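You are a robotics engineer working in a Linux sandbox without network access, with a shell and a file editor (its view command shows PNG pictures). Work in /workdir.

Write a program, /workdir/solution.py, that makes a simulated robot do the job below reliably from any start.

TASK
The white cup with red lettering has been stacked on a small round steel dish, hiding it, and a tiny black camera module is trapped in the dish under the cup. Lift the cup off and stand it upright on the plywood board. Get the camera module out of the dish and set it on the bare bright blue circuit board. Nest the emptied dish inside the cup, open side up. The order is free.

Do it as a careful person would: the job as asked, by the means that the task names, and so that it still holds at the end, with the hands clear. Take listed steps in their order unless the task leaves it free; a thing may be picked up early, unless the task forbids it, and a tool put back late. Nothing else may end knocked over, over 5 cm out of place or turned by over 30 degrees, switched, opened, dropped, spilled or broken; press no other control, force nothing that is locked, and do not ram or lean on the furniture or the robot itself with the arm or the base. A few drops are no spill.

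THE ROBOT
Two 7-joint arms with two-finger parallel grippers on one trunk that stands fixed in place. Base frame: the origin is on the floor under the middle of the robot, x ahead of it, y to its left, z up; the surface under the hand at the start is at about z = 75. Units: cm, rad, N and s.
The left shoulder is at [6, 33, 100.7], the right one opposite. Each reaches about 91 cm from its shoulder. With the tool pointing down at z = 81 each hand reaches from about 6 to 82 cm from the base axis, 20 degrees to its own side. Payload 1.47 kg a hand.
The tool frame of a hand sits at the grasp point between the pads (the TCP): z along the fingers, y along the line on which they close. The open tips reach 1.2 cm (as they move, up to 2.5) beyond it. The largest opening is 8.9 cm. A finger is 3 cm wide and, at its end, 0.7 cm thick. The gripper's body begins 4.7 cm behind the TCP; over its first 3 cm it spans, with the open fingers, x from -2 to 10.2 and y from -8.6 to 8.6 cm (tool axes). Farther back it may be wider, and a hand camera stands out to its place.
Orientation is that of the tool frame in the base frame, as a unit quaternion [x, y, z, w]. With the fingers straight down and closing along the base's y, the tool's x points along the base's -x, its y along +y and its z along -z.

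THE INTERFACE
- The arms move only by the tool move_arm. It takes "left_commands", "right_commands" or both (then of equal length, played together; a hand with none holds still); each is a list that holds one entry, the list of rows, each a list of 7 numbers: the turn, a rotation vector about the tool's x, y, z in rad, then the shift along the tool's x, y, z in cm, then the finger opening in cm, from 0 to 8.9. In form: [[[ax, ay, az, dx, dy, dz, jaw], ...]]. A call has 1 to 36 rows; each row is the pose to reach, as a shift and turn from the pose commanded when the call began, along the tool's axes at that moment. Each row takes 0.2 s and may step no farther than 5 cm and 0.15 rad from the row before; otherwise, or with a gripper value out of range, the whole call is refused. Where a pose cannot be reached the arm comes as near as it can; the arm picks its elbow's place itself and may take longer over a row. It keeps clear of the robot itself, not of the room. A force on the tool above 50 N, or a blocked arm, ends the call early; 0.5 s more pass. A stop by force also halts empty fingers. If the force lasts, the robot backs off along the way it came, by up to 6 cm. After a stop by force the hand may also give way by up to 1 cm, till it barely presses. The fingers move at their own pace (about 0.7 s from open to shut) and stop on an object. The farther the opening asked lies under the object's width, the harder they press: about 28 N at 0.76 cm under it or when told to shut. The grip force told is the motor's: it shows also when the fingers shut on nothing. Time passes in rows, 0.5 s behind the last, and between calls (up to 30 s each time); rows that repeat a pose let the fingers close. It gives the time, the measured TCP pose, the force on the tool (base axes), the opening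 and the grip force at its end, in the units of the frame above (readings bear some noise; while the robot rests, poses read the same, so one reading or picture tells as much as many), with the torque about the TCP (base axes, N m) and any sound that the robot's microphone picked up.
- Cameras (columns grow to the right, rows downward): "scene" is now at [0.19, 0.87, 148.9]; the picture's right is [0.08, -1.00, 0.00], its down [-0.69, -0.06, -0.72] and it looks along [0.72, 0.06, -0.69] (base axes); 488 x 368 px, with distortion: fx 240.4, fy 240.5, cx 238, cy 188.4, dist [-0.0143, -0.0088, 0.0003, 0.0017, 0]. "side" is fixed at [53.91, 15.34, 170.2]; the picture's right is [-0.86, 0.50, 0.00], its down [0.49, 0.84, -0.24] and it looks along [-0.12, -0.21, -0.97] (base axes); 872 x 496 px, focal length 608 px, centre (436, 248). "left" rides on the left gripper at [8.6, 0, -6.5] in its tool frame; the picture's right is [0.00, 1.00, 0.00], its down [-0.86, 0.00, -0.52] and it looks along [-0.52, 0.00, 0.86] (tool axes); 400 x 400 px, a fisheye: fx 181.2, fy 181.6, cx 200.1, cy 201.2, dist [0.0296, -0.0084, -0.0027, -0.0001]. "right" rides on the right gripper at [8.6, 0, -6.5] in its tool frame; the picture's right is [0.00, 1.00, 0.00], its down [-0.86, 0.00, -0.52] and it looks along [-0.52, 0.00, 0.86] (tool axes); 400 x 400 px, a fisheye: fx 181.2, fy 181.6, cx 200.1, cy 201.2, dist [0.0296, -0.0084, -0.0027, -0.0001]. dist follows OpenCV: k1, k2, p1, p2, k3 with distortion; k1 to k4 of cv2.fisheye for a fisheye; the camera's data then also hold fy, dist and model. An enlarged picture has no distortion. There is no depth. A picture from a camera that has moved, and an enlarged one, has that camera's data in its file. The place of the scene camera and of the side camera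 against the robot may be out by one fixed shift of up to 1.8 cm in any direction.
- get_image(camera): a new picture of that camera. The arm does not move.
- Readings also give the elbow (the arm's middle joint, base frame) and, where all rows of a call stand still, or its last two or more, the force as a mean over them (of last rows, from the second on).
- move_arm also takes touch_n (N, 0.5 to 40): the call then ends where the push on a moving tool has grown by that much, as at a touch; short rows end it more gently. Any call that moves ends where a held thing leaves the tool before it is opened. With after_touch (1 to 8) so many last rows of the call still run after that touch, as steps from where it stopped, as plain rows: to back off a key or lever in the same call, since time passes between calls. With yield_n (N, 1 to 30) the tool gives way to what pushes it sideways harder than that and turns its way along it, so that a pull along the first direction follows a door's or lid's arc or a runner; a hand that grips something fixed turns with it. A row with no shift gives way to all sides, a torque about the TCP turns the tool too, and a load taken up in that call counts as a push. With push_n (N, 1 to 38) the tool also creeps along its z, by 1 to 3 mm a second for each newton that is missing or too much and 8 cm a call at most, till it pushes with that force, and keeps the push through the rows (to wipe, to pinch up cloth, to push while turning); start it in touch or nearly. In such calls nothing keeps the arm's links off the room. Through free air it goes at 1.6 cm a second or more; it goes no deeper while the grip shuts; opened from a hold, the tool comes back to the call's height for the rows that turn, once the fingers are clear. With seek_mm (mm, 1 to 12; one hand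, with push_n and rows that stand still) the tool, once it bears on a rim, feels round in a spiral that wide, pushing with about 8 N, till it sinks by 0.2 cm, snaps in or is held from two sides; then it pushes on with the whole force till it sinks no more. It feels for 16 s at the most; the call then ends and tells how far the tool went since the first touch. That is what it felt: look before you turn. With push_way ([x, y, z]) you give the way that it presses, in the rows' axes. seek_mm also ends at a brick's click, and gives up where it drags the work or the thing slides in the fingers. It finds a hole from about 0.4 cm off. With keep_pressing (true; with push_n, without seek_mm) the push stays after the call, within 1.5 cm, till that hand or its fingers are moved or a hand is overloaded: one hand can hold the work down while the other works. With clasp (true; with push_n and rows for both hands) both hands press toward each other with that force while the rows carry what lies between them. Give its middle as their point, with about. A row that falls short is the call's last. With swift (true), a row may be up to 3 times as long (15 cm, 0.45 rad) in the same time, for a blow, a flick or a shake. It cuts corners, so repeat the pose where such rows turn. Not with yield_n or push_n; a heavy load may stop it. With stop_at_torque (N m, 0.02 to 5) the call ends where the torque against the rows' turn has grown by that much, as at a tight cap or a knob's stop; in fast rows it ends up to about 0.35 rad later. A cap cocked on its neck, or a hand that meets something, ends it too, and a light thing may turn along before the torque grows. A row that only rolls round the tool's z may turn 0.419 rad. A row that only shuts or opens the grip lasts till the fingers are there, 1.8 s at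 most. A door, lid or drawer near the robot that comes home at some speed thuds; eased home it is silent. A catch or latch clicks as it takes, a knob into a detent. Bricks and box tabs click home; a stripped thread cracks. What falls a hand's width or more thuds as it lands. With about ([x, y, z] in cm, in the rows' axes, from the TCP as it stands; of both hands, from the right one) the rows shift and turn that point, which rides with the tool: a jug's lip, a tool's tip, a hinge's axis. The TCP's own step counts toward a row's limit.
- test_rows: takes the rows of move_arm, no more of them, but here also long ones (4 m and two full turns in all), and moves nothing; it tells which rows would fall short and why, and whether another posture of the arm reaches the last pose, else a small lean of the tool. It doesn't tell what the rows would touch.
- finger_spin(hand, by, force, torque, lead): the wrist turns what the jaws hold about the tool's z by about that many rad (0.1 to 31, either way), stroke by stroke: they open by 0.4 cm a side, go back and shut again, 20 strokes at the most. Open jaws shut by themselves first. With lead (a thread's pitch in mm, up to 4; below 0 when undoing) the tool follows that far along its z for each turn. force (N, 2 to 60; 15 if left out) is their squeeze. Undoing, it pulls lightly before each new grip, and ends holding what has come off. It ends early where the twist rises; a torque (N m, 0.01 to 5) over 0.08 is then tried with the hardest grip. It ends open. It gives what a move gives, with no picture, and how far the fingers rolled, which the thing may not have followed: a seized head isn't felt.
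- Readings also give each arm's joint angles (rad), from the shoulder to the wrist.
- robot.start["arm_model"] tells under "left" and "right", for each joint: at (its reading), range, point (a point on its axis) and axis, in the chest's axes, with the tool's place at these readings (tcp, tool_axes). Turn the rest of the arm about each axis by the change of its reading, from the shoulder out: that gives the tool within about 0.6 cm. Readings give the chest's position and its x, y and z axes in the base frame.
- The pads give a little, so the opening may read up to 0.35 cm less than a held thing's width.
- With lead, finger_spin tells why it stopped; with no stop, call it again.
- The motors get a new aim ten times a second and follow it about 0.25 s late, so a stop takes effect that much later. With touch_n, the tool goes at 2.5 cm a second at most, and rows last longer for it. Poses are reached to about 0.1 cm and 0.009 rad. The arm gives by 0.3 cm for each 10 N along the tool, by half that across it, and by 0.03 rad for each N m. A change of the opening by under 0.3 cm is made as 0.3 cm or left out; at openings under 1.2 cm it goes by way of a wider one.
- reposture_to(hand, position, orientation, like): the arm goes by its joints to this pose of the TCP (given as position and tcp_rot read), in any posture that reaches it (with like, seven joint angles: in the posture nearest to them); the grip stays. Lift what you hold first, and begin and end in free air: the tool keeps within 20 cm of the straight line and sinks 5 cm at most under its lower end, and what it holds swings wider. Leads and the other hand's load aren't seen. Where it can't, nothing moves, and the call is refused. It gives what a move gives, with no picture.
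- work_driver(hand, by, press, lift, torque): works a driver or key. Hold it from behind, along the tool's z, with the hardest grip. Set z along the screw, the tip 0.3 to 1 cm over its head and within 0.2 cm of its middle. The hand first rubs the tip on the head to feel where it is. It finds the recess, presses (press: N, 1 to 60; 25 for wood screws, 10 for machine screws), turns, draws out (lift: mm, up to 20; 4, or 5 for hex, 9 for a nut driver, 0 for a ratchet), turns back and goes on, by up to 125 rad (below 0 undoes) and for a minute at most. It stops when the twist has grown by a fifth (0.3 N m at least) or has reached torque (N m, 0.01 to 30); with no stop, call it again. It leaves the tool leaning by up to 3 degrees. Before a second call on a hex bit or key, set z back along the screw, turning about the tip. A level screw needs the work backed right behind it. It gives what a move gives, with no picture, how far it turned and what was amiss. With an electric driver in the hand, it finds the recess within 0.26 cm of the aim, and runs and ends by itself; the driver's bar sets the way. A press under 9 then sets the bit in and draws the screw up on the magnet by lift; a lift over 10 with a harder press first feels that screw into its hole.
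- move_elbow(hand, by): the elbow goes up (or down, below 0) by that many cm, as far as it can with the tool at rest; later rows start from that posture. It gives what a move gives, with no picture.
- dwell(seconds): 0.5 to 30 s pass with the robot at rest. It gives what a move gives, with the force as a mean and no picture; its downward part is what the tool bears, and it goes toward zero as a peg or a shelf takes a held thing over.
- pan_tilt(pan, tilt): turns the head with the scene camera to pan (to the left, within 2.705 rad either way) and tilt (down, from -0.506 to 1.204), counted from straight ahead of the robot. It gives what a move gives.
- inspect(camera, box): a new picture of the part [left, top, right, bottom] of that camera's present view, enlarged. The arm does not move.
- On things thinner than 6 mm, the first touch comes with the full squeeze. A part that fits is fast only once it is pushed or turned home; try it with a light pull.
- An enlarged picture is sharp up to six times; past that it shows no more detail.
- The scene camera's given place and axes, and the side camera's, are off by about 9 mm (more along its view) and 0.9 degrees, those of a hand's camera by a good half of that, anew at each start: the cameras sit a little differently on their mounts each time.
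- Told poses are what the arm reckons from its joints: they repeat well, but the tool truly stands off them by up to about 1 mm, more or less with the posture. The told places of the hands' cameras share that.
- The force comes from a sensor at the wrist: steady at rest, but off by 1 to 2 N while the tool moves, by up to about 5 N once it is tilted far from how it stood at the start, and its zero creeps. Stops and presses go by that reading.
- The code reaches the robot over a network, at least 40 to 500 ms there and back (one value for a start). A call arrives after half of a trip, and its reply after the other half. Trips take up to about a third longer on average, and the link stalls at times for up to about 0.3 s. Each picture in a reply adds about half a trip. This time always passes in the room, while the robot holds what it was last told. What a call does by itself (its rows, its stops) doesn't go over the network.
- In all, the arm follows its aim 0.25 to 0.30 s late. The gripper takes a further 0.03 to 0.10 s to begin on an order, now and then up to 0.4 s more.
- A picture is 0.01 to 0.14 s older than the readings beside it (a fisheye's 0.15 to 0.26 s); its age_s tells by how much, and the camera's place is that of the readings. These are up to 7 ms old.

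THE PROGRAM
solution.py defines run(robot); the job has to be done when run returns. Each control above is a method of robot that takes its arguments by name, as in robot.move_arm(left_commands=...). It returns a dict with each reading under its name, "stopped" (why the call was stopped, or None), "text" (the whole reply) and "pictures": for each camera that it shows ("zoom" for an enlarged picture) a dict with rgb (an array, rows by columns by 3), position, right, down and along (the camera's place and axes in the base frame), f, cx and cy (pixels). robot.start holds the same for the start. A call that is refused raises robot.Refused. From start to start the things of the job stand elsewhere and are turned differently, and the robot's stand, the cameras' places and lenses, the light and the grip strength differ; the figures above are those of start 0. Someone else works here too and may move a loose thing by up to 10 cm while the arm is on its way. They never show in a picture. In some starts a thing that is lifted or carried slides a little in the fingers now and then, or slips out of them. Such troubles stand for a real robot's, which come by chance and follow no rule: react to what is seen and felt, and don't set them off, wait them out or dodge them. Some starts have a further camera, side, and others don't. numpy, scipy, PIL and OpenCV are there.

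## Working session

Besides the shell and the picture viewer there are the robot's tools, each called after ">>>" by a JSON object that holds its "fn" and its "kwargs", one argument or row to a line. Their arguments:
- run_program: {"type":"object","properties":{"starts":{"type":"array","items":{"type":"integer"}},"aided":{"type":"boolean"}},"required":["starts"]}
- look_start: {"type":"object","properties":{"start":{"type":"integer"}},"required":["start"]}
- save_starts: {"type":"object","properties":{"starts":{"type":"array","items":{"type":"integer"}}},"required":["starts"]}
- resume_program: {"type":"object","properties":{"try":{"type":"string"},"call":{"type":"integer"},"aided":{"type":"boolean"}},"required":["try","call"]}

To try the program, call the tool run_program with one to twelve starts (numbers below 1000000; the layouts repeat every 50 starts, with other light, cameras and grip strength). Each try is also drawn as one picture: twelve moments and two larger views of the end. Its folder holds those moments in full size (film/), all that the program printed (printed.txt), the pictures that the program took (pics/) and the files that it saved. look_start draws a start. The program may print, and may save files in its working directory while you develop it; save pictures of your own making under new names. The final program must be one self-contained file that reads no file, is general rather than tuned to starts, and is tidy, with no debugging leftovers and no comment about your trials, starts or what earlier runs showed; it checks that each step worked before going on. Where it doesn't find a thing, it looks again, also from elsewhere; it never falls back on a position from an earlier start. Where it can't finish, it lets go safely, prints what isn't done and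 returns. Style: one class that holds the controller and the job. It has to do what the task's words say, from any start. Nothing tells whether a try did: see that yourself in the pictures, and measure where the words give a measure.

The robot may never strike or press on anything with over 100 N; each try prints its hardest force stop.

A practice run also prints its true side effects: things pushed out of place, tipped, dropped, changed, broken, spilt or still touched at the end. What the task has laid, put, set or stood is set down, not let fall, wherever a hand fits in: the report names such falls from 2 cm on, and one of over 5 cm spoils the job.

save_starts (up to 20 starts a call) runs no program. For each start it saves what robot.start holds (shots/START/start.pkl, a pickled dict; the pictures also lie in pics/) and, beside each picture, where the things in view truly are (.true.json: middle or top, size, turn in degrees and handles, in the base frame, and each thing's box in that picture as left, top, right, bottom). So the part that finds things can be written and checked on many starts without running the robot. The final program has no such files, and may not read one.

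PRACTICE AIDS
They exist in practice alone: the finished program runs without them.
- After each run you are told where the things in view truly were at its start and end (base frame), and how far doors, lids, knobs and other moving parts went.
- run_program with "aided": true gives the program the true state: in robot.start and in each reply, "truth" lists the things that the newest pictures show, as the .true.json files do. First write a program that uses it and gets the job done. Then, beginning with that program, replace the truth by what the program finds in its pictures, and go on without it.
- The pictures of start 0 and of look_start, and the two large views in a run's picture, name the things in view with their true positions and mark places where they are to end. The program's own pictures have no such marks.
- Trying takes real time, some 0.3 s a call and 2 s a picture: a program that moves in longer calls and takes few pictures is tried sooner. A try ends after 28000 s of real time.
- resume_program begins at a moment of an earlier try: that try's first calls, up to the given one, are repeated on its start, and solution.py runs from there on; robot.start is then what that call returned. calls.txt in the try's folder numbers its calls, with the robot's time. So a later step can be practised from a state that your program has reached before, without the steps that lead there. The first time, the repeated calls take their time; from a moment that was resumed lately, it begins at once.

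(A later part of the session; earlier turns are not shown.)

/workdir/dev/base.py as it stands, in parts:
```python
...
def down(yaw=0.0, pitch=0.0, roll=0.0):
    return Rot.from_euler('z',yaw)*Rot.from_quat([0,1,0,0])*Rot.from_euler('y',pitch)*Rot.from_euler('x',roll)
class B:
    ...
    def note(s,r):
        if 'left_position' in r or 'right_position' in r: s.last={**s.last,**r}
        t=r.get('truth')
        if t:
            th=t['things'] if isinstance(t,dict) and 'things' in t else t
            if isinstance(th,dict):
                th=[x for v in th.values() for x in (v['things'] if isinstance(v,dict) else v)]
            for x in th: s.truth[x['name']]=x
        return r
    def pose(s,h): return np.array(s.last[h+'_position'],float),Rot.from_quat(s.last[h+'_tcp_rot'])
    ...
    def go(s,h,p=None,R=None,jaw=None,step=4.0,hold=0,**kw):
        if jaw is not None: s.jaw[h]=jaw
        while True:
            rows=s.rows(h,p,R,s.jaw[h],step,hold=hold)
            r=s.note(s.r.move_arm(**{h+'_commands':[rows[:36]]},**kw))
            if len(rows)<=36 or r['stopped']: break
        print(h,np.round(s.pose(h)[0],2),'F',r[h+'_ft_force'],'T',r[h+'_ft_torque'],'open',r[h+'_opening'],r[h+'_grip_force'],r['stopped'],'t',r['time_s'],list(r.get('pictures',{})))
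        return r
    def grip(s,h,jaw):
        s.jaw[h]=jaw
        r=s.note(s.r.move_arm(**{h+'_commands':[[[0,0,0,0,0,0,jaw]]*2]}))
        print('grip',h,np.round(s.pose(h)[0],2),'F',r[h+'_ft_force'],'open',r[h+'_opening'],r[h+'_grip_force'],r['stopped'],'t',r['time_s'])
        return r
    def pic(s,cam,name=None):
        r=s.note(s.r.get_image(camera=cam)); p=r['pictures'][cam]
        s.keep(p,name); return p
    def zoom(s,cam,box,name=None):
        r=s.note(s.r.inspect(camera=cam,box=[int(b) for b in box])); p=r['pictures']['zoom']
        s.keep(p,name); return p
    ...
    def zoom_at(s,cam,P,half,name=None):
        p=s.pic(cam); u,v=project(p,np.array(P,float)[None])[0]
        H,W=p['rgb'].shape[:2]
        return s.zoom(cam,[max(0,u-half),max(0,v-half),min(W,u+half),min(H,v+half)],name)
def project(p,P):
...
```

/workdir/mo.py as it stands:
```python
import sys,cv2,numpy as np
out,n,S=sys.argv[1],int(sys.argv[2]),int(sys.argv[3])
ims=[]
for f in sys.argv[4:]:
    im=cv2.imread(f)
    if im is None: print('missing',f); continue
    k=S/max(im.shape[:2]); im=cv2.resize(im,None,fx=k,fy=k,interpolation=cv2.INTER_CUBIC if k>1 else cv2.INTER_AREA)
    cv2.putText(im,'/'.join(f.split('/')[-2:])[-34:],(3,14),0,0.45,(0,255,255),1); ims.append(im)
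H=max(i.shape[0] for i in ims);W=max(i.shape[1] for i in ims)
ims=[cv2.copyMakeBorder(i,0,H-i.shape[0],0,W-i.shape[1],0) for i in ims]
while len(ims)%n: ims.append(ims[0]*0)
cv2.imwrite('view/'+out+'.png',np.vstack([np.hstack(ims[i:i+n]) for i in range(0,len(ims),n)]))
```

>>> {"fn": "resume_program", "kwargs": {
  "try": "004_start0",
  "call": 22,
  "aided": true
}}

```text
start 0: the program ran to its end; ended at 83 s after 35 calls; force stops 0; side effects: none; picture: runs/006_start0/film.png
truly, at the start (base frame, cm): white tool cup middle [51.8, -12.0, 81.7], turned 90.0 degrees; plywood work board middle [52.0, 15.0, 75.4], turned 90.0 degrees; blue main board middle [49.3, -4.0, 75.1], turned -101.0 degrees; steel tweezers middle [39.7, -39.0, 75.4], turned 90.0 degrees; tweezers leg middle [40.3, -40.0, 75.4], turned to -0.0 degrees (shut 0.0, open 5.0)
truly, at the end (base frame, cm): white tool cup middle [52.0, 14.5, 81.2], turned 90.0 degrees; plywood work board middle [52.0, 15.0, 75.4], turned 90.0 degrees; camera module middle [51.8, -12.0, 75.8], turned 90.0 degrees; blue main board middle [49.3, -4.0, 75.1], turned -101.0 degrees; steel parts dish middle [51.8, -12.0, 75.7], turned 90.0 degrees; tweezers leg middle [40.3, -40.0, 75.4], turned to -0.0 degrees (shut 0.0, open 5.0); steel tweezers middle [39.7, -39.0, 75.4], turned 90.0 degrees; pale phone mid-frame middle [64.0, -28.0, 75.3], turned 95.0 degrees; solder reel middle [69.0, 7.5, 76.3], turned 90.0 degrees; black board brush middle [60.5, 11.5, 75.8], turned 87.0 degrees; white adaptor box middle [61.5, -55.0, 78.0], turned 86.0 degrees; iron stand middle [83.3, -10.3, 79.2], turned 90.0 degrees; small white cable box middle [76.5, -44.5, 76.5], turned 162.0 degrees
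truly, parts that move: tweezers leg turns from 0 (shut) to 5 (open) degrees: -0 at the start, -0 to -0 on the way, -0 at the end
0.03  -2.99 121.98] F [0.1, 0.1, 0.0] T [-0.02, 0.02, -0.01] open 0.0 22.6 None t 49.8 []
right [ 49.99  -3.03 100.13] F [-0.2, -0.4, 0.4] T [0.05, -0.01, 0.0] open 0.0 22.8 None t 53.6 []
right [51.97 14.71 91.88] F [0.1, -0.4, -0.3] T [0.05, 0.0, 0.0] open 0.0 23.2 None t 55.4 []
right [52.1  14.65 82.99] F [0.4, -0.4, 1.3] T [-0.02, 0.03, 0.01] open 0.0 22.9 stopped in row 3 (right hand): the force on the tool changed by as much as was asked; the commanded pose now lies on the row's line, as far along as the tool got t 60.0 []
{'name': 'white tool cup', 'centre': [52.0, 14.7, 81.2], 'size': [9.6, 9.4, 10.5], 'yaw': 90.0, 'tilt': 0, 'foot_top_z': [75.9, 86.4]}
right [51.95 14.68 91.94] F [0.2, -0.1, -0.3] T [0.02, 0.03, 0.0] open 0.0 22.6 None t 61.5 []
right [52.04 13.04 92.06] F [0.0, -0.2, -0.1] T [0.02, 0.0, 0.0] open 0.0 22.5 None t 62.4 []
right [52.05 13.03 83.27] F [0.1, 0.2, 1.0] T [-0.02, 0.03, -0.01] open 0.0 22.8 stopped in row 4 (right hand): the force on the tool changed by as much as was asked; the commanded pose now lies on the row's line, as far along as the tool got t 67.0 []
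{'name': 'white tool cup', 'centre': [52.0, 14.6, 81.2], 'size': [9.6, 9.4, 10.5], 'yaw': 90.0, 'tilt': 0, 'foot_top_z': [75.9, 86.4]}
right [51.96 12.69 92.03] F [0.0, -0.3, 0.1] T [0.04, 0.0, -0.01] open 0.0 22.9 None t 68.5 []
right [ 44.   -19.9   91.95] F [-0.2, -0.1, 0.4] T [0.04, -0.03, 0.0] open 0.0 22.7 None t 71.0 []
right [ 44.03 -20.13  80.01] F [-0.5, -0.8, 0.3] T [0.1, -0.08, 0.0] open 0.0 22.5 None t 72.2 []
right [ 44.01 -19.99  77.43] F [0.1, -0.3, 0.9] T [0.05, 0.04, 0.0] open 0.0 22.9 stopped in row 11 (right hand): the force on the tool changed by as much as was asked; the commanded pose now lies on the row's line, as far along as the tool got t 75.1 []
right [ 43.97 -20.05  79.97] F [0.2, -0.4, 0.3] T [0.06, 0.03, 0.0] open 1.48 0.0 None t 76.5 []
right [ 44.   -19.99  77.54] F [0.0, -0.2, 0.6] T [0.05, 0.01, 0.0] open 1.48 0.1 stopped in row 10 (right hand): the force on the tool changed by as much as was asked; the commanded pose now lies on the row's line, as far along as the tool got t 79.2 []
right [ 44.01 -20.    79.99] F [0.2, -0.3, 0.2] T [0.04, 0.03, 0.0] open 2.39 0.0 None t 80.1 []
right [ 43.95 -19.93  77.52] F [0.0, -0.3, 0.7] T [0.05, 0.03, 0.01] open 2.39 0.0 stopped in row 10 (right hand): the force on the tool changed by as much as was asked; the commanded pose now lies on the row's line, as far along as the tool got t 82.8 []
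```

```bash
cd /workdir; python3 mo.py a 4 480 runs/006_start0/x_*.png
```

```text
(no output)
```

View /workdir/view/a.png

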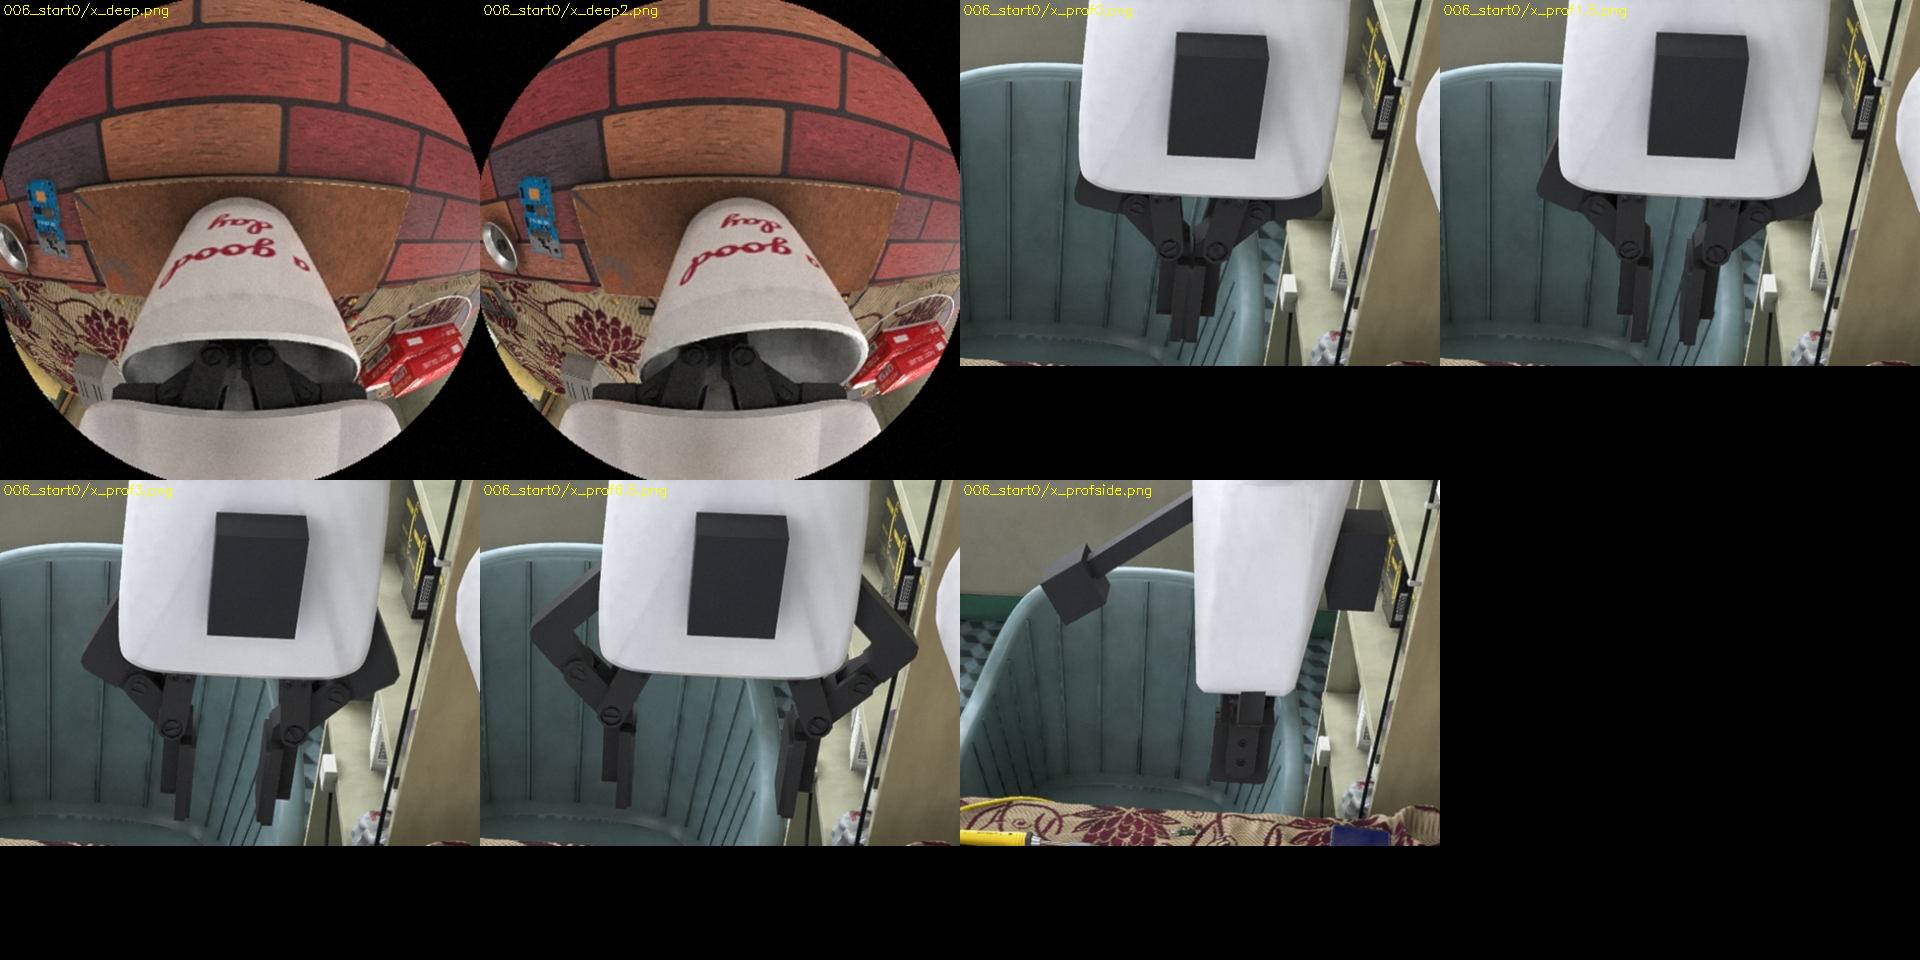

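```bash
cd /workdir; cat > dev/e3.py <<'E'
def T(s,*names):
    s.pic('right')
    for n in names: print('   ',s.truth[n])
def run(robot):
    s=B(robot)
    s.go('right',[51.8,-12,80],down(),jaw=2.2)
    s.go('right',[51.8,-12,77],down(),touch_n=2,step=0.3)
    p,_=s.pose('right')
    s.go('right',[51.8,-12,p[2]+0.1],down())
    s.grip('right',0)
    T(s,'camera module','steel parts dish')
    s.go('right',[51.8,-12,81],down(),step=1)
    s.zoom('right',[150,210,250,310],'mod_held')
    T(s,'camera module','steel parts dish')
    s.go('right',[49.3,-4,80],down(),step=2)
    s.go('right',[49.3,-4,77],down(),touch_n=2,step=0.3)
    T(s,'camera module','blue main board')
    s.grip('right',2.2)
    s.go('right',[49.3,-4,83],down(),step=2)
    s.zoom('right',[140,140,260,260],'mod_placed')
    T(s,'camera module','blue main board')
    s.go('right',[51.8,-12-2.5,81],down(),jaw=2.2)
    s.go('right',[51.8,-12-2.5,78.0],down(),touch_n=2,step=0.5)
    s.zoom('right',[130,190,290,350],'dish_pre')
    s.grip('right',0)
    s.zoom('right',[130,190,290,350],'dish_grip')
    T(s,'steel parts dish')
    s.go('right',[51.8,-12-2.5,84],down(),step=0.7)
    s.zoom('right',[130,190,290,350],'dish_lift')
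    T(s,'steel parts dish')
    s.zoom_at('scene',[51.8,-13,81],25,'dish_lift_sc')
E
cat dev/base.py dev/e3.py > solution.py
```

```text
(no output)
```

>>> {"fn": "resume_program", "kwargs": {
  "try": "004_start0",
  "call": 22,
  "aided": true
}}

```text
start 0: the program ran to its end; ended at 53 s after 26 calls; force stops 0; side effects: parts dish is still touched; picture: runs/007_start0/film.png
truly, at the start (base frame, cm): white tool cup middle [51.8, -12.0, 81.7], turned 90.0 degrees; plywood work board middle [52.0, 15.0, 75.4], turned 90.0 degrees; blue main board middle [49.3, -4.0, 75.1], turned -101.0 degrees; steel tweezers middle [39.7, -39.0, 75.4], turned 90.0 degrees; tweezers leg middle [40.3, -40.0, 75.4], turned to -0.0 degrees (shut 0.0, open 5.0)
truly, at the end (base frame, cm): white tool cup middle [52.0, 14.7, 81.2], turned 91.0 degrees; plywood work board middle [52.0, 15.0, 75.4], turned 90.0 degrees; camera module middle [49.4, -3.9, 75.6], turned 91.0 degrees; blue main board middle [49.3, -4.0, 75.1], turned -101.0 degrees; steel parts dish middle [51.7, -12.0, 80.4], turned 89.0 degrees; pale phone mid-frame middle [64.0, -28.0, 75.3], turned 95.0 degrees; solder reel middle [69.0, 7.5, 76.3], turned 90.0 degrees; tweezers leg middle [40.3, -40.0, 75.4], turned to -0.0 degrees (shut 0.0, open 5.0); steel tweezers middle [39.7, -39.0, 75.4], turned 90.0 degrees; black board brush middle [60.5, 11.5, 75.8], turned 87.0 degrees; iron stand middle [83.3, -10.3, 79.2], turned 90.0 degrees; tip sponge middle [88.9, -10.3, 76.0]; small white cable box middle [76.5, -44.5, 76.5], turned 162.0 degrees; phone battery middle [82.6, 10.6, 75.4], turned 88.0 degrees; black antenna board middle [90.9, -1.9, 75.1], turned 93.0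 degrees; white adaptor box middle [61.5, -55.0, 78.0], turned 86.0 degrees
truly, parts that move: tweezers leg turns from 0 (shut) to 5 (open) degrees: -0 at the start, -0 to -0 on the way, -0 at the end
0.0] open 2.21 0.1 None t 34.0 []
grip right [ 51.77 -12.02  78.03] F [0.1, -0.2, 0.1] open 1.2 27.5 None t 35.3
    {'name': 'camera module', 'centre': [51.8, -12.0, 75.8], 'size': [1.2, 1.2, 0.8], 'yaw': 91.0, 'tilt': 0, 'foot_top_z': [75.4, 76.2]}
    {'name': 'steel parts dish', 'centre': [51.8, -12.0, 75.7], 'size': [6.6, 6.4, 1.4], 'yaw': 90.0, 'tilt': 0, 'foot_top_z': [75.0, 76.4]}
right [ 51.77 -12.02  81.01] F [0.1, -0.3, 0.0] T [0.05, 0.01, 0.0] open 1.2 28.0 None t 36.8 []
    {'name': 'camera module', 'centre': [51.9, -11.9, 78.8], 'size': [1.2, 1.2, 0.8], 'yaw': 91.0, 'tilt': 1, 'foot_top_z': [78.4, 79.1]}
    {'name': 'steel parts dish', 'centre': [51.8, -12.0, 75.7], 'size': [6.6, 6.4, 1.4], 'yaw': 90.0, 'tilt': 0, 'foot_top_z': [75.0, 76.4]}
right [49.39 -3.95 79.92] F [0.2, -0.4, 0.3] T [0.06, 0.02, 0.0] open 1.2 27.8 None t 38.9 []
right [49.34 -3.96 77.85] F [0.0, -0.2, 0.9] T [0.02, 0.02, 0.0] open 1.2 27.9 stopped in row 10 (right hand): the force on the tool changed by as much as was asked; the commanded pose now lies on the row's line, as far along as the tool got t 41.4 []
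    {'name': 'camera module', 'centre': [49.4, -3.9, 75.6], 'size': [1.2, 1.2, 0.8], 'yaw': 90.0, 'tilt': 1, 'foot_top_z': [75.2, 76.0]}
    {'name': 'blue main board', 'centre': [49.3, -4.0, 75.1], 'size': [4.4, 8.4, 0.3], 'yaw': -101.0, 'tilt': 0, 'foot_top_z': [75.0, 75.3]}
grip right [49.35 -3.96 77.85] F [0.1, -0.3, 0.3] open 2.21 0.0 None t 43.0
right [49.21 -4.08 82.97] F [-0.1, -0.2, 0.1] T [0.03, -0.01, 0.0] open 2.21 0.0 None t 44.3 []
    {'name': 'camera module', 'centre': [49.4, -3.9, 75.6], 'size': [1.2, 1.2, 0.8], 'yaw': 91.0, 'tilt': 6, 'foot_top_z': [75.1, 76.0]}
    {'name': 'blue main board', 'centre': [49.3, -4.0, 75.1], 'size': [4.4, 8.4, 0.3], 'yaw': -101.0, 'tilt': 0, 'foot_top_z': [75.0, 75.3]}
right [ 51.81 -14.53  81.05] F [-0.1, -0.3, 0.1] T [0.04, -0.01, 0.0] open 2.21 0.1 None t 46.1 []
right [ 51.86 -14.47  77.94] F [0.1, -0.2, 0.0] T [0.03, 0.02, 0.0] open 2.21 0.2 None t 48.2 []
grip right [ 51.96 -14.42  78.18] F [-0.9, -0.9, 3.9] open 1.04 27.6 None t 49.7
    {'name': 'steel parts dish', 'centre': [51.9, -11.6, 75.8], 'size': [6.6, 6.4, 1.4], 'yaw': 90.0, 'tilt': 2, 'foot_top_z': [75.0, 76.7]}
right [ 51.7  -14.46  83.82] F [0.0, -0.5, -0.1] T [0.07, 0.0, 0.0] open 0.73 27.8 None t 52.6 []
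    {'name': 'steel parts dish', 'centre': [51.7, -12.0, 80.4], 'size': [6.6, 6.4, 1.4], 'yaw': 89.0, 'tilt': 23, 'foot_top_z': [78.5, 82.4]}
```

```bash
cd /workdir; d=$(ls -d runs/* | tail -1); cut -c1-260 $d/printed.txt; tail -12 $d/calls.txt; python3 mo.py a 3 480 $d/x_*.png
```

```text
right [ 51.74 -12.01  79.99] F [0.1, 0.1, -0.1] T [-0.01, 0.02, 0.0] open 2.21 0.2 None t 30.7 []
right [ 51.85 -11.94  77.94] F [0.1, -0.4, 0.5] T [0.04, 0.02, 0.0] open 2.21 0.1 stopped in row 9 (right hand): the force on the tool changed by as much as was asked; the commanded pose now lies on the row's line, as far along as the tool got t 33.2 []
right [ 51.78 -12.02  78.03] F [0.3, -0.1, 0.0] T [0.03, 0.04, 0.0] open 2.21 0.1 None t 34.0 []
grip right [ 51.77 -12.02  78.03] F [0.1, -0.2, 0.1] open 1.2 27.5 None t 35.3
    {'name': 'camera module', 'centre': [51.8, -12.0, 75.8], 'size': [1.2, 1.2, 0.8], 'yaw': 91.0, 'tilt': 0, 'foot_top_z': [75.4, 76.2]}
    {'name': 'steel parts dish', 'centre': [51.8, -12.0, 75.7], 'size': [6.6, 6.4, 1.4], 'yaw': 90.0, 'tilt': 0, 'foot_top_z': [75.0, 76.4]}
right [ 51.77 -12.02  81.01] F [0.1, -0.3, 0.0] T [0.05, 0.01, 0.0] open 1.2 28.0 None t 36.8 []
    {'name': 'camera module', 'centre': [51.9, -11.9, 78.8], 'size': [1.2, 1.2, 0.8], 'yaw': 91.0, 'tilt': 1, 'foot_top_z': [78.4, 79.1]}
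    {'name': 'steel parts dish', 'centre': [51.8, -12.0, 75.7], 'size': [6.6, 6.4, 1.4], 'yaw': 90.0, 'tilt': 0, 'foot_top_z': [75.0, 76.4]}
right [49.39 -3.95 79.92] F [0.2, -0.4, 0.3] T [0.06, 0.02, 0.0] open 1.2 27.8 None t 38.9 []
right [49.34 -3.96 77.85] F [0.0, -0.2, 0.9] T [0.02, 0.02, 0.0] open 1.2 27.9 stopped in row 10 (right hand): the force on the tool changed by as much as was asked; the commanded pose now lies on the row's line, as far along as the tool got t 41.4 []
    {'name': 'camera module', 'centre': [49.4, -3.9, 75.6], 'size': [1.2, 1.2, 0.8], 'yaw': 90.0, 'tilt': 1, 'foot_top_z': [75.2, 76.0]}
    {'name': 'blue main board', 'centre': [49.3, -4.0, 75.1], 'size': [4.4, 8.4, 0.3], 'yaw': -101.0, 'tilt': 0, 'foot_top_z': [75.0, 75.3]}
grip right [49.35 -3.96 77.85] F [0.1, -0.3, 0.3] open 2.21 0.0 None t 43.0
right [49.21 -4.08 82.97] F [-0.1, -0.2, 0.1] T [0.03, -0.01, 0.0] open 2.21 0.0 None t 44.3 []
    {'name': 'camera module', 'centre': [49.4, -3.9, 75.6], 'size': [1.2, 1.2, 0.8], 'yaw': 91.0, 'tilt': 6, 'foot_top_z': [75.1, 76.0]}
    {'name': 'blue main board', 'centre': [49.3, -4.0, 75.1], 'size': [4.4, 8.4, 0.3], 'yaw': -101.0, 'tilt': 0, 'foot_top_z': [75.0, 75.3]}
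right [ 51.81 -14.53  81.05] F [-0.1, -0.3, 0.1] T [0.04, -0.01, 0.0] open 2.21 0.1 None t 46.1 []
right [ 51.86 -14.47  77.94] F [0.1, -0.2, 0.0] T [0.03, 0.02, 0.0] open 2.21 0.2 None t 48.2 []
grip right [ 51.96 -14.42  78.18] F [-0.9, -0.9, 3.9] open 1.04 27.6 None t 49.7
    {'name': 'steel parts dish', 'centre': [51.9, -11.6, 75.8], 'size': [6.6, 6.4, 1.4], 'yaw': 90.0, 'tilt': 2, 'foot_top_z': [75.0, 76.7]}
right [ 51.7  -14.46  83.82] F [0.0, -0.5, -0.1] T [0.07, 0.0, 0.0] open 0.73 27.8 None t 52.6 []
    {'name': 'steel parts dish', 'centre': [51.7, -12.0, 80.4], 'size': [6.6, 6.4, 1.4], 'yaw': 89.0, 'tilt': 23, 'foot_top_z': [78.5, 82.4]}
37 44.6 s get_image
38 46.1 s move_arm
39 48.2 s move_arm
40 48.3 s inspect
41 49.7 s move_arm
42 49.8 s inspect
43 50.0 s get_image
44 52.6 s move_arm
45 52.7 s inspect
46 52.9 s get_image
47 53.1 s get_image
48 53.3 s inspect
```

View /workdir/view/a.png

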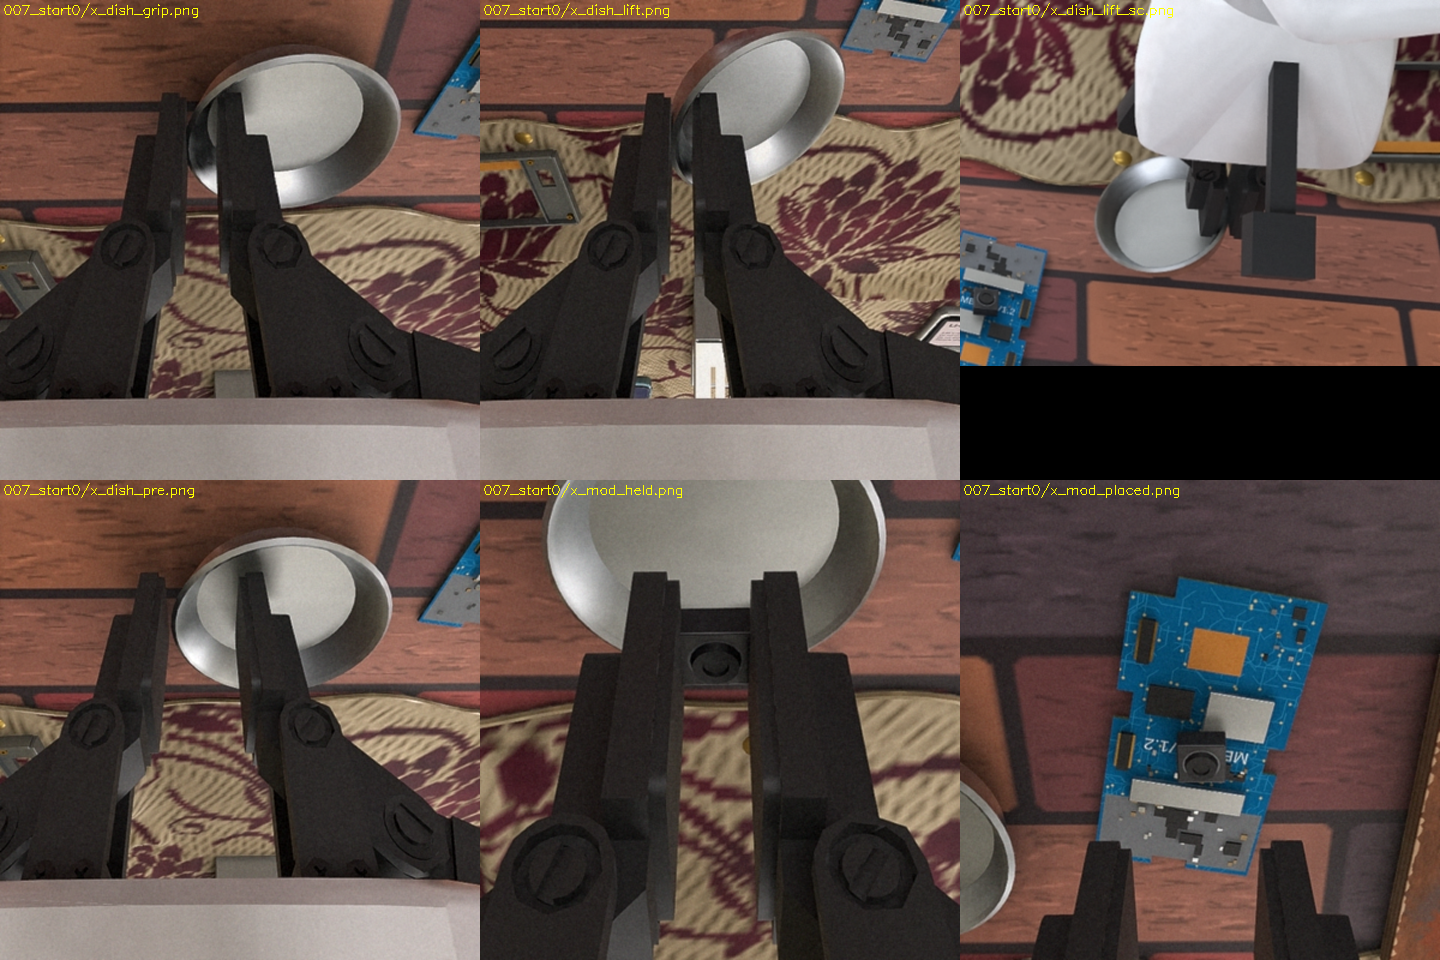

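```bash
cd /workdir; cat > prof.py <<'E'
import sys; sys.path.insert(0,'dev')
from base import *
out=[]
for n,x0 in (('prof0',-0.7),('prof1.5',-0.7)):
    d=pickle.load(open(f'runs/006_start0/x_{n}.pkl','rb')); p=d['pic']; L=d['last']
    P=np.array(L['right_position']); R=Rot.from_quat(L['right_tcp_rot'])
    k=60; ys=np.arange(-7,7,1/k); zs=np.arange(-7,4,1/k)
    Y,Z=np.meshgrid(ys,zs); Q=np.stack([Y*0+x0,Y,Z],-1).reshape(-1,3)
    uv=project(p,P+R.apply(Q)).reshape(*Y.shape,2).astype(np.float32)
    im=cv2.remap(p['rgb'][:,:,::-1],uv[...,0],uv[...,1],cv2.INTER_CUBIC)
    im=(255*(im/255.)**0.6).astype(np.uint8)
    for y in range(-7,8): cv2.line(im,((y+7)*k,0),((y+7)*k,im.shape[0]),(0,255,0),1); cv2.putText(im,str(y),((y+7)*k+2,12),0,0.4,(0,0,255),1)
    for z in range(-7,5): cv2.line(im,(0,(z+7)*k),(im.shape[1],(z+7)*k),(0,255,0),1); cv2.putText(im,str(z),(2,(z+7)*k-2),0,0.4,(0,0,255),1)
    out.append(im)
cv2.imwrite('view/a.png',np.hstack(out))
E
python3 prof.py
```

```text
(no output)
```

View /workdir/view/a.png

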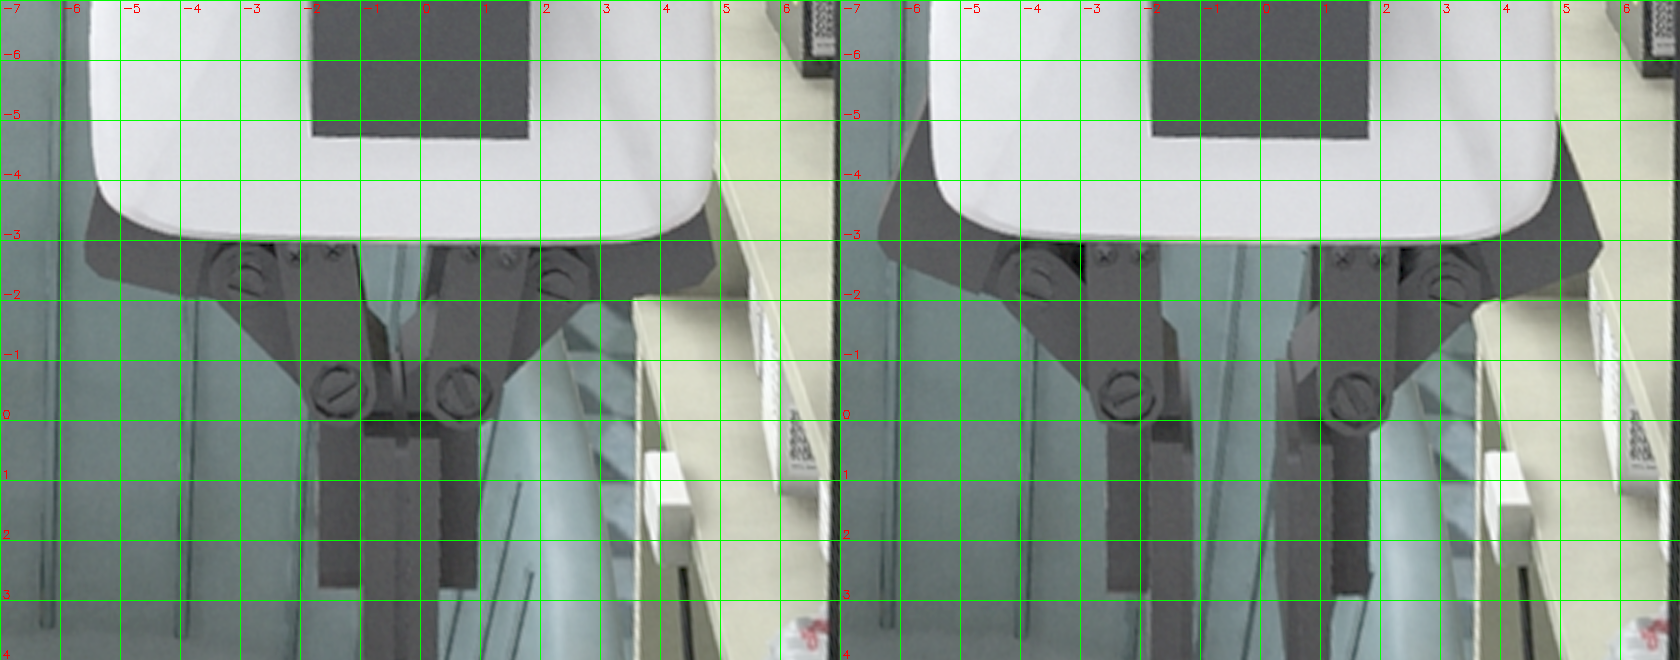

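```bash
cd /workdir; cat > geo.py <<'E'
import numpy as np
from scipy.spatial.transform import Rotation as Rot
def grip(op):
    h=op/2
    prof=[(0.63+h,2.5,1.5),(0.63+h,1.4,1.5),(1.33+h,1.4,.7),(1.33+h,-1.3,.7),(1.6+h,-1.6,1.45),(1.6+h,-2.0,1.45),(1.7+h,-2.0,.75),(3.2+h*1.15,-3.4,.75),(5.0+h*1.07,-3.65-.45*h,.6),(5.25+h*1.07,-4.0-.4*h,.6),(5.0,-5.0,2),(5.2,-6,2),(5.2,-9,2)]
    P=[]
    for a,b in zip(prof,prof[1:]):
        for t in np.linspace(0,1,12):
            y,z,x=np.array(a)*(1-t)+np.array(b)*t
            for sy in(1,-1):
                for xx in (0,x): P.append((xx,sy*y,-z))
    for y in np.linspace(-4.5,4.5,30): P+= [(2,y,4.7),(0,y,4.7)]
    return np.array(P)
def dish(tilt,c=(0,2.46,-3.4)):
    a=np.linspace(0,2*np.pi,60); P=np.vstack([np.c_[r*np.cos(a),r*np.sin(a),0*a+z] for r,z in((3.25,.7),(2.6,-.7))])
    return Rot.from_euler('x',-tilt).apply(P)+c
def clear(P):
    r=np.hypot(P[:,0],P[:,1]); z=P[:,2]
    dr=np.maximum(4.3-r,r-4.75); 
    return np.where(z>0,np.hypot(np.maximum(dr,0),z),np.where(r>4.5,np.minimum(dr,0)-np.minimum(-z,r-4.3),dr)).min()
for op in (0.73,1.3):
  print('open',op)
  for phi in (0,8,12,15,18,21,24,28,32,36):
    R=Rot.from_euler('x',-np.radians(phi)); G=R.apply(grip(op)); D=R.apply(dish(np.radians(23)))
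    z=-9.8-D[:,2].min()
    best=max((min(clear(G+[0,y,z]),clear(D+[0,y,z])),y,clear(G+[0,y,z]),clear(D+[0,y,z])) for y in np.arange(-3.5,1,0.05))
    print(phi,'tcp z',round(z,2),'clear,y,gr,dish',np.round(best,2),'centre fall',round(R.apply([0,2.46,-3.4])[2]+z+9.1,2),'dish y',round(R.apply([0,2.46,-3.4])[1]+best[1],2))
E
python3 geo.py
```

```text
open 0.73
0 tcp z -4.74 clear,y,gr,dish [-1.04 -0.4  -1.04 -1.02] centre fall 0.96 dish y 2.06
8 tcp z -4.15 clear,y,gr,dish [-0.45 -1.5  -0.45  0.68] centre fall 1.24 dish y 0.46
12 tcp z -3.9 clear,y,gr,dish [-0.42 -1.95 -0.42  1.04] centre fall 1.36 dish y -0.25
15 tcp z -3.73 clear,y,gr,dish [-0.18 -2.2  -0.18  1.02] centre fall 1.45 dish y -0.7
18 tcp z -3.57 clear,y,gr,dish [-0.32 -2.4  -0.32  0.77] centre fall 1.53 dish y -1.11
21 tcp z -3.44 clear,y,gr,dish [-0.45 -2.25 -0.45  0.77] centre fall 1.61 dish y -1.17
24 tcp z -3.32 clear,y,gr,dish [-0.45 -2.55 -0.45  0.33] centre fall 1.68 dish y -1.69
28 tcp z -3.18 clear,y,gr,dish [-0.64 -2.65 -0.64  0.05] centre fall 1.76 dish y -2.07
32 tcp z -3.08 clear,y,gr,dish [-0.84 -2.75 -0.84 -0.45] centre fall 1.83 dish y -2.47
36 tcp z -3.02 clear,y,gr,dish [-1.02 -2.8  -1.02 -0.45] centre fall 1.89 dish y -2.81
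open 1.3
0 tcp z -4.74 clear,y,gr,dish [-1.04 -0.4  -1.04 -1.02] centre fall 0.96 dish y 2.06
8 tcp z -4.15 clear,y,gr,dish [-0.53 -1.7  -0.53  0.83] centre fall 1.24 dish y 0.26
12 tcp z -3.9 clear,y,gr,dish [-0.45 -2.   -0.45  1.05] centre fall 1.36 dish y -0.3
15 tcp z -3.73 clear,y,gr,dish [-0.45 -2.15 -0.45  1.03] centre fall 1.45 dish y -0.65
18 tcp z -3.57 clear,y,gr,dish [-0.45 -2.3  -0.45  0.87] centre fall 1.53 dish y -1.01
21 tcp z -3.44 clear,y,gr,dish [-0.47 -2.35 -0.47  0.67] centre fall 1.61 dish y -1.27
24 tcp z -3.32 clear,y,gr,dish [-0.53 -2.4  -0.53  0.48] centre fall 1.68 dish y -1.54
28 tcp z -3.18 clear,y,gr,dish [-0.72 -2.45 -0.72  0.25] centre fall 1.76 dish y -1.87
32 tcp z -3.08 clear,y,gr,dish [-0.93 -2.6  -0.93 -0.08] centre fall 1.83 dish y -2.32
36 tcp z -3.02 clear,y,gr,dish [-1.12 -2.7  -1.12 -0.45] centre fall 1.89 dish y -2.71
```

```bash
cd /workdir; cat > dev/e4.py <<'E'
def T(s,*names):
    s.pic('right')
    for n in names: print('   ',s.truth.get(n))
def run(robot):
    s=B(robot); s.jaw['right']=0
    R=Rot.from_euler('x',-np.radians(15))*down()
    s.go('right',[51.8,-14.5,94],down(),step=2)
    s.go('right',[52,14.7-2.2,94],R,step=2)
    s.zoom('right',[130,190,290,350],'a')
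    T(s,'steel parts dish','white tool cup')
    s.go('right',[52,14.7-2.2,85],R,step=1,touch_n=2)
    T(s,'steel parts dish','white tool cup')
    s.go('right',[52,14.7-2.2,82],R,step=0.15,touch_n=1.5)
    s.pic('right','b')
    s.zoom_at('side',[52,14.7,84],60,'c')
    T(s,'steel parts dish','white tool cup')
    p,_=s.pose('right')
    s.go('right',p+[0,0,0.1],R)
    s.grip('right',1.5)
    T(s,'steel parts dish','white tool cup')
    s.go('right',p+[0,0.3,2],R,step=0.5)
    s.zoom_at('side',[52,14.7,84],60,'d')
    T(s,'steel parts dish','white tool cup')
    s.go('right',[52+8,14.7,94],down(),step=2)
    s.zoom('right',[140,60,260,180],'e')
    T(s,'steel parts dish','white tool cup')
E
cat dev/base.py dev/e4.py > solution.py
```

```text
(no output)
```

>>> {"fn": "resume_program", "kwargs": {
  "try": "007_start0",
  "call": 44,
  "aided": true
}}

```text
start 0: the program ran to its end; ended at 79 s after 21 calls; force stops 0; side effects: parts dish is still touched; tool cup is still touched; picture: runs/008_start0/film.png
truly, at the start (base frame, cm): white tool cup middle [51.8, -12.0, 81.7], turned 90.0 degrees; plywood work board middle [52.0, 15.0, 75.4], turned 90.0 degrees; blue main board middle [49.3, -4.0, 75.1], turned -101.0 degrees; steel tweezers middle [39.7, -39.0, 75.4], turned 90.0 degrees; tweezers leg middle [40.3, -40.0, 75.4], turned to -0.0 degrees (shut 0.0, open 5.0)
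truly, at the end (base frame, cm): white tool cup middle [56.6, 16.3, 89.0], turned 91.0 degrees; plywood work board middle [52.0, 15.0, 75.4], turned 90.0 degrees; camera module middle [49.4, -4.0, 75.6], turned 90.0 degrees; blue main board middle [49.3, -4.0, 75.1], turned -101.0 degrees; steel parts dish middle [56.6, 16.0, 86.5], turned 90.0 degrees; black board brush middle [60.5, 11.5, 75.8], turned 87.0 degrees; solder reel middle [69.0, 7.5, 76.3], turned 90.0 degrees; red screwdriver middle [62.5, 27.5, 75.6], turned 160.0 degrees; dark phone mid-frame middle [74.0, 24.5, 75.3], turned 82.0 degrees; phone battery middle [82.6, 10.6, 75.4], turned 88.0 degrees; opened white phone middle [82.8, 13.4, 75.3], turned 86.0 degrees; flux tin middle [85.1, 30.2, 76.7], turned 90.0 degrees; red glue box middle [72.5, 46.0, 81.0], turned 95.0 degrees; iron stand middle [83.3, -10.3, 79.2], turned 90.0 degrees; red tool kit box middle [74.0, 45.2, 77.1], turned 84.0 degrees; black antenna board middle [90.9, -1.9, 75.1], turned 93.0 degrees
truly, parts that move: tweezers leg turns from 0 (shut) to 5 (open) degrees: -0 at the start, -0 to -0 on the way, -0 at the end
ght [52.05 12.47 94.09] F [-0.2, -0.7, 0.2] T [0.09, -0.05, 0.02] open 0.73 28.3 None t 58.0 []
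    {'name': 'steel parts dish', 'centre': [51.9, 14.0, 89.9], 'size': [6.6, 6.4, 1.4], 'yaw': 90.0, 'tilt': 37, 'foot_top_z': [87.3, 92.5]}
    {'name': 'white tool cup', 'centre': [52.0, 14.7, 81.2], 'size': [9.6, 9.4, 10.5], 'yaw': 91.0, 'tilt': 0, 'foot_top_z': [75.9, 86.4]}
right [51.9  12.52 85.  ] F [-0.1, -0.1, -0.1] T [0.01, -0.02, 0.01] open 0.73 27.9 None t 62.7 []
    {'name': 'steel parts dish', 'centre': [51.9, 14.0, 80.9], 'size': [6.6, 6.4, 1.4], 'yaw': 91.0, 'tilt': 37, 'foot_top_z': [78.3, 83.5]}
    {'name': 'white tool cup', 'centre': [51.9, 14.7, 81.2], 'size': [9.6, 9.4, 10.5], 'yaw': 91.0, 'tilt': 0, 'foot_top_z': [75.9, 86.4]}
right [51.98 12.49 82.84] F [-0.2, -0.6, 0.7] T [0.11, -0.03, 0.01] open 0.73 28.0 stopped in row 17 (right hand): the force on the tool changed by as much as was asked; the commanded pose now lies on the row's line, as far along as the tool got t 66.9 []
    {'name': 'steel parts dish', 'centre': [51.9, 14.0, 78.7], 'size': [6.6, 6.4, 1.4], 'yaw': 91.0, 'tilt': 38, 'foot_top_z': [76.1, 81.3]}
    {'name': 'white tool cup', 'centre': [51.9, 14.6, 81.2], 'size': [9.6, 9.4, 10.5], 'yaw': 90.0, 'tilt': 0, 'foot_top_z': [75.9, 86.4]}
right [51.99 12.51 82.9 ] F [-0.2, -0.5, -0.2] T [0.09, -0.01, 0.01] open 0.73 28.3 None t 68.7 []
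grip right [52.   12.52 82.9 ] F [0.0, -0.2, 0.0] open 0.73 0.0 None t 74.6
    {'name': 'steel parts dish', 'centre': [52.0, 14.0, 78.7], 'size': [6.6, 6.4, 1.4], 'yaw': 91.0, 'tilt': 39, 'foot_top_z': [76.1, 81.4]}
    {'name': 'white tool cup', 'centre': [52.0, 14.6, 81.2], 'size': [9.6, 9.4, 10.5], 'yaw': 91.0, 'tilt': 1, 'foot_top_z': [75.9, 86.5]}
right [51.95 12.72 84.86] F [0.1, -0.5, -1.0] T [0.06, 0.01, -0.01] open 0.73 0.1 None t 76.3 []
    {'name': 'steel parts dish', 'centre': [51.9, 14.2, 80.7], 'size': [6.6, 6.4, 1.4], 'yaw': 91.0, 'tilt': 39, 'foot_top_z': [78.0, 83.3]}
    {'name': 'white tool cup', 'centre': [51.9, 14.8, 83.1], 'size': [9.6, 9.4, 10.5], 'yaw': 91.0, 'tilt': 1, 'foot_top_z': [77.8, 88.4]}
right [56.63 13.9  90.38] F [-0.1, 0.1, -0.9] T [-0.03, -0.01, 0.0] open 0.73 0.1 None t 78.8 []
    {'name': 'steel parts dish', 'centre': [56.6, 16.0, 86.5], 'size': [6.6, 6.4, 1.4], 'yaw': 90.0, 'tilt': 29, 'foot_top_z': [84.3, 88.8]}
    {'name': 'white tool cup', 'centre': [56.6, 16.2, 89.0], 'size': [9.6, 9.4, 10.5], 'yaw': 91.0, 'tilt': 9, 'foot_top_z': [83.1, 95.0]}
```

```bash
cd /workdir; d=$(ls -d runs/* | tail -1); cut -c1-200 $d/printed.txt;  python3 mo.py a 3 480 $d/x_*.png
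```

```text
right [ 51.83 -14.49  94.08] F [-0.1, -0.3, -0.1] T [0.04, -0.02, 0.0] open 0.73 28.5 None t 54.5 []
right [52.05 12.47 94.09] F [-0.2, -0.7, 0.2] T [0.09, -0.05, 0.02] open 0.73 28.3 None t 58.0 []
    {'name': 'steel parts dish', 'centre': [51.9, 14.0, 89.9], 'size': [6.6, 6.4, 1.4], 'yaw': 90.0, 'tilt': 37, 'foot_top_z': [87.3, 92.5]}
    {'name': 'white tool cup', 'centre': [52.0, 14.7, 81.2], 'size': [9.6, 9.4, 10.5], 'yaw': 91.0, 'tilt': 0, 'foot_top_z': [75.9, 86.4]}
right [51.9  12.52 85.  ] F [-0.1, -0.1, -0.1] T [0.01, -0.02, 0.01] open 0.73 27.9 None t 62.7 []
    {'name': 'steel parts dish', 'centre': [51.9, 14.0, 80.9], 'size': [6.6, 6.4, 1.4], 'yaw': 91.0, 'tilt': 37, 'foot_top_z': [78.3, 83.5]}
    {'name': 'white tool cup', 'centre': [51.9, 14.7, 81.2], 'size': [9.6, 9.4, 10.5], 'yaw': 91.0, 'tilt': 0, 'foot_top_z': [75.9, 86.4]}
right [51.98 12.49 82.84] F [-0.2, -0.6, 0.7] T [0.11, -0.03, 0.01] open 0.73 28.0 stopped in row 17 (right hand): the force on the tool changed by as much as was asked; the commanded pose now lies on
    {'name': 'steel parts dish', 'centre': [51.9, 14.0, 78.7], 'size': [6.6, 6.4, 1.4], 'yaw': 91.0, 'tilt': 38, 'foot_top_z': [76.1, 81.3]}
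    {'name': 'white tool cup', 'centre': [51.9, 14.6, 81.2], 'size': [9.6, 9.4, 10.5], 'yaw': 90.0, 'tilt': 0, 'foot_top_z': [75.9, 86.4]}
right [51.99 12.51 82.9 ] F [-0.2, -0.5, -0.2] T [0.09, -0.01, 0.01] open 0.73 28.3 None t 68.7 []
grip right [52.   12.52 82.9 ] F [0.0, -0.2, 0.0] open 0.73 0.0 None t 74.6
    {'name': 'steel parts dish', 'centre': [52.0, 14.0, 78.7], 'size': [6.6, 6.4, 1.4], 'yaw': 91.0, 'tilt': 39, 'foot_top_z': [76.1, 81.4]}
    {'name': 'white tool cup', 'centre': [52.0, 14.6, 81.2], 'size': [9.6, 9.4, 10.5], 'yaw': 91.0, 'tilt': 1, 'foot_top_z': [75.9, 86.5]}
right [51.95 12.72 84.86] F [0.1, -0.5, -1.0] T [0.06, 0.01, -0.01] open 0.73 0.1 None t 76.3 []
    {'name': 'steel parts dish', 'centre': [51.9, 14.2, 80.7], 'size': [6.6, 6.4, 1.4], 'yaw': 91.0, 'tilt': 39, 'foot_top_z': [78.0, 83.3]}
    {'name': 'white tool cup', 'centre': [51.9, 14.8, 83.1], 'size': [9.6, 9.4, 10.5], 'yaw': 91.0, 'tilt': 1, 'foot_top_z': [77.8, 88.4]}
right [56.63 13.9  90.38] F [-0.1, 0.1, -0.9] T [-0.03, -0.01, 0.0] open 0.73 0.1 None t 78.8 []
    {'name': 'steel parts dish', 'centre': [56.6, 16.0, 86.5], 'size': [6.6, 6.4, 1.4], 'yaw': 90.0, 'tilt': 29, 'foot_top_z': [84.3, 88.8]}
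    {'name': 'white tool cup', 'centre': [56.6, 16.2, 89.0], 'size': [9.6, 9.4, 10.5], 'yaw': 91.0, 'tilt': 9, 'foot_top_z': [83.1, 95.0]}
```

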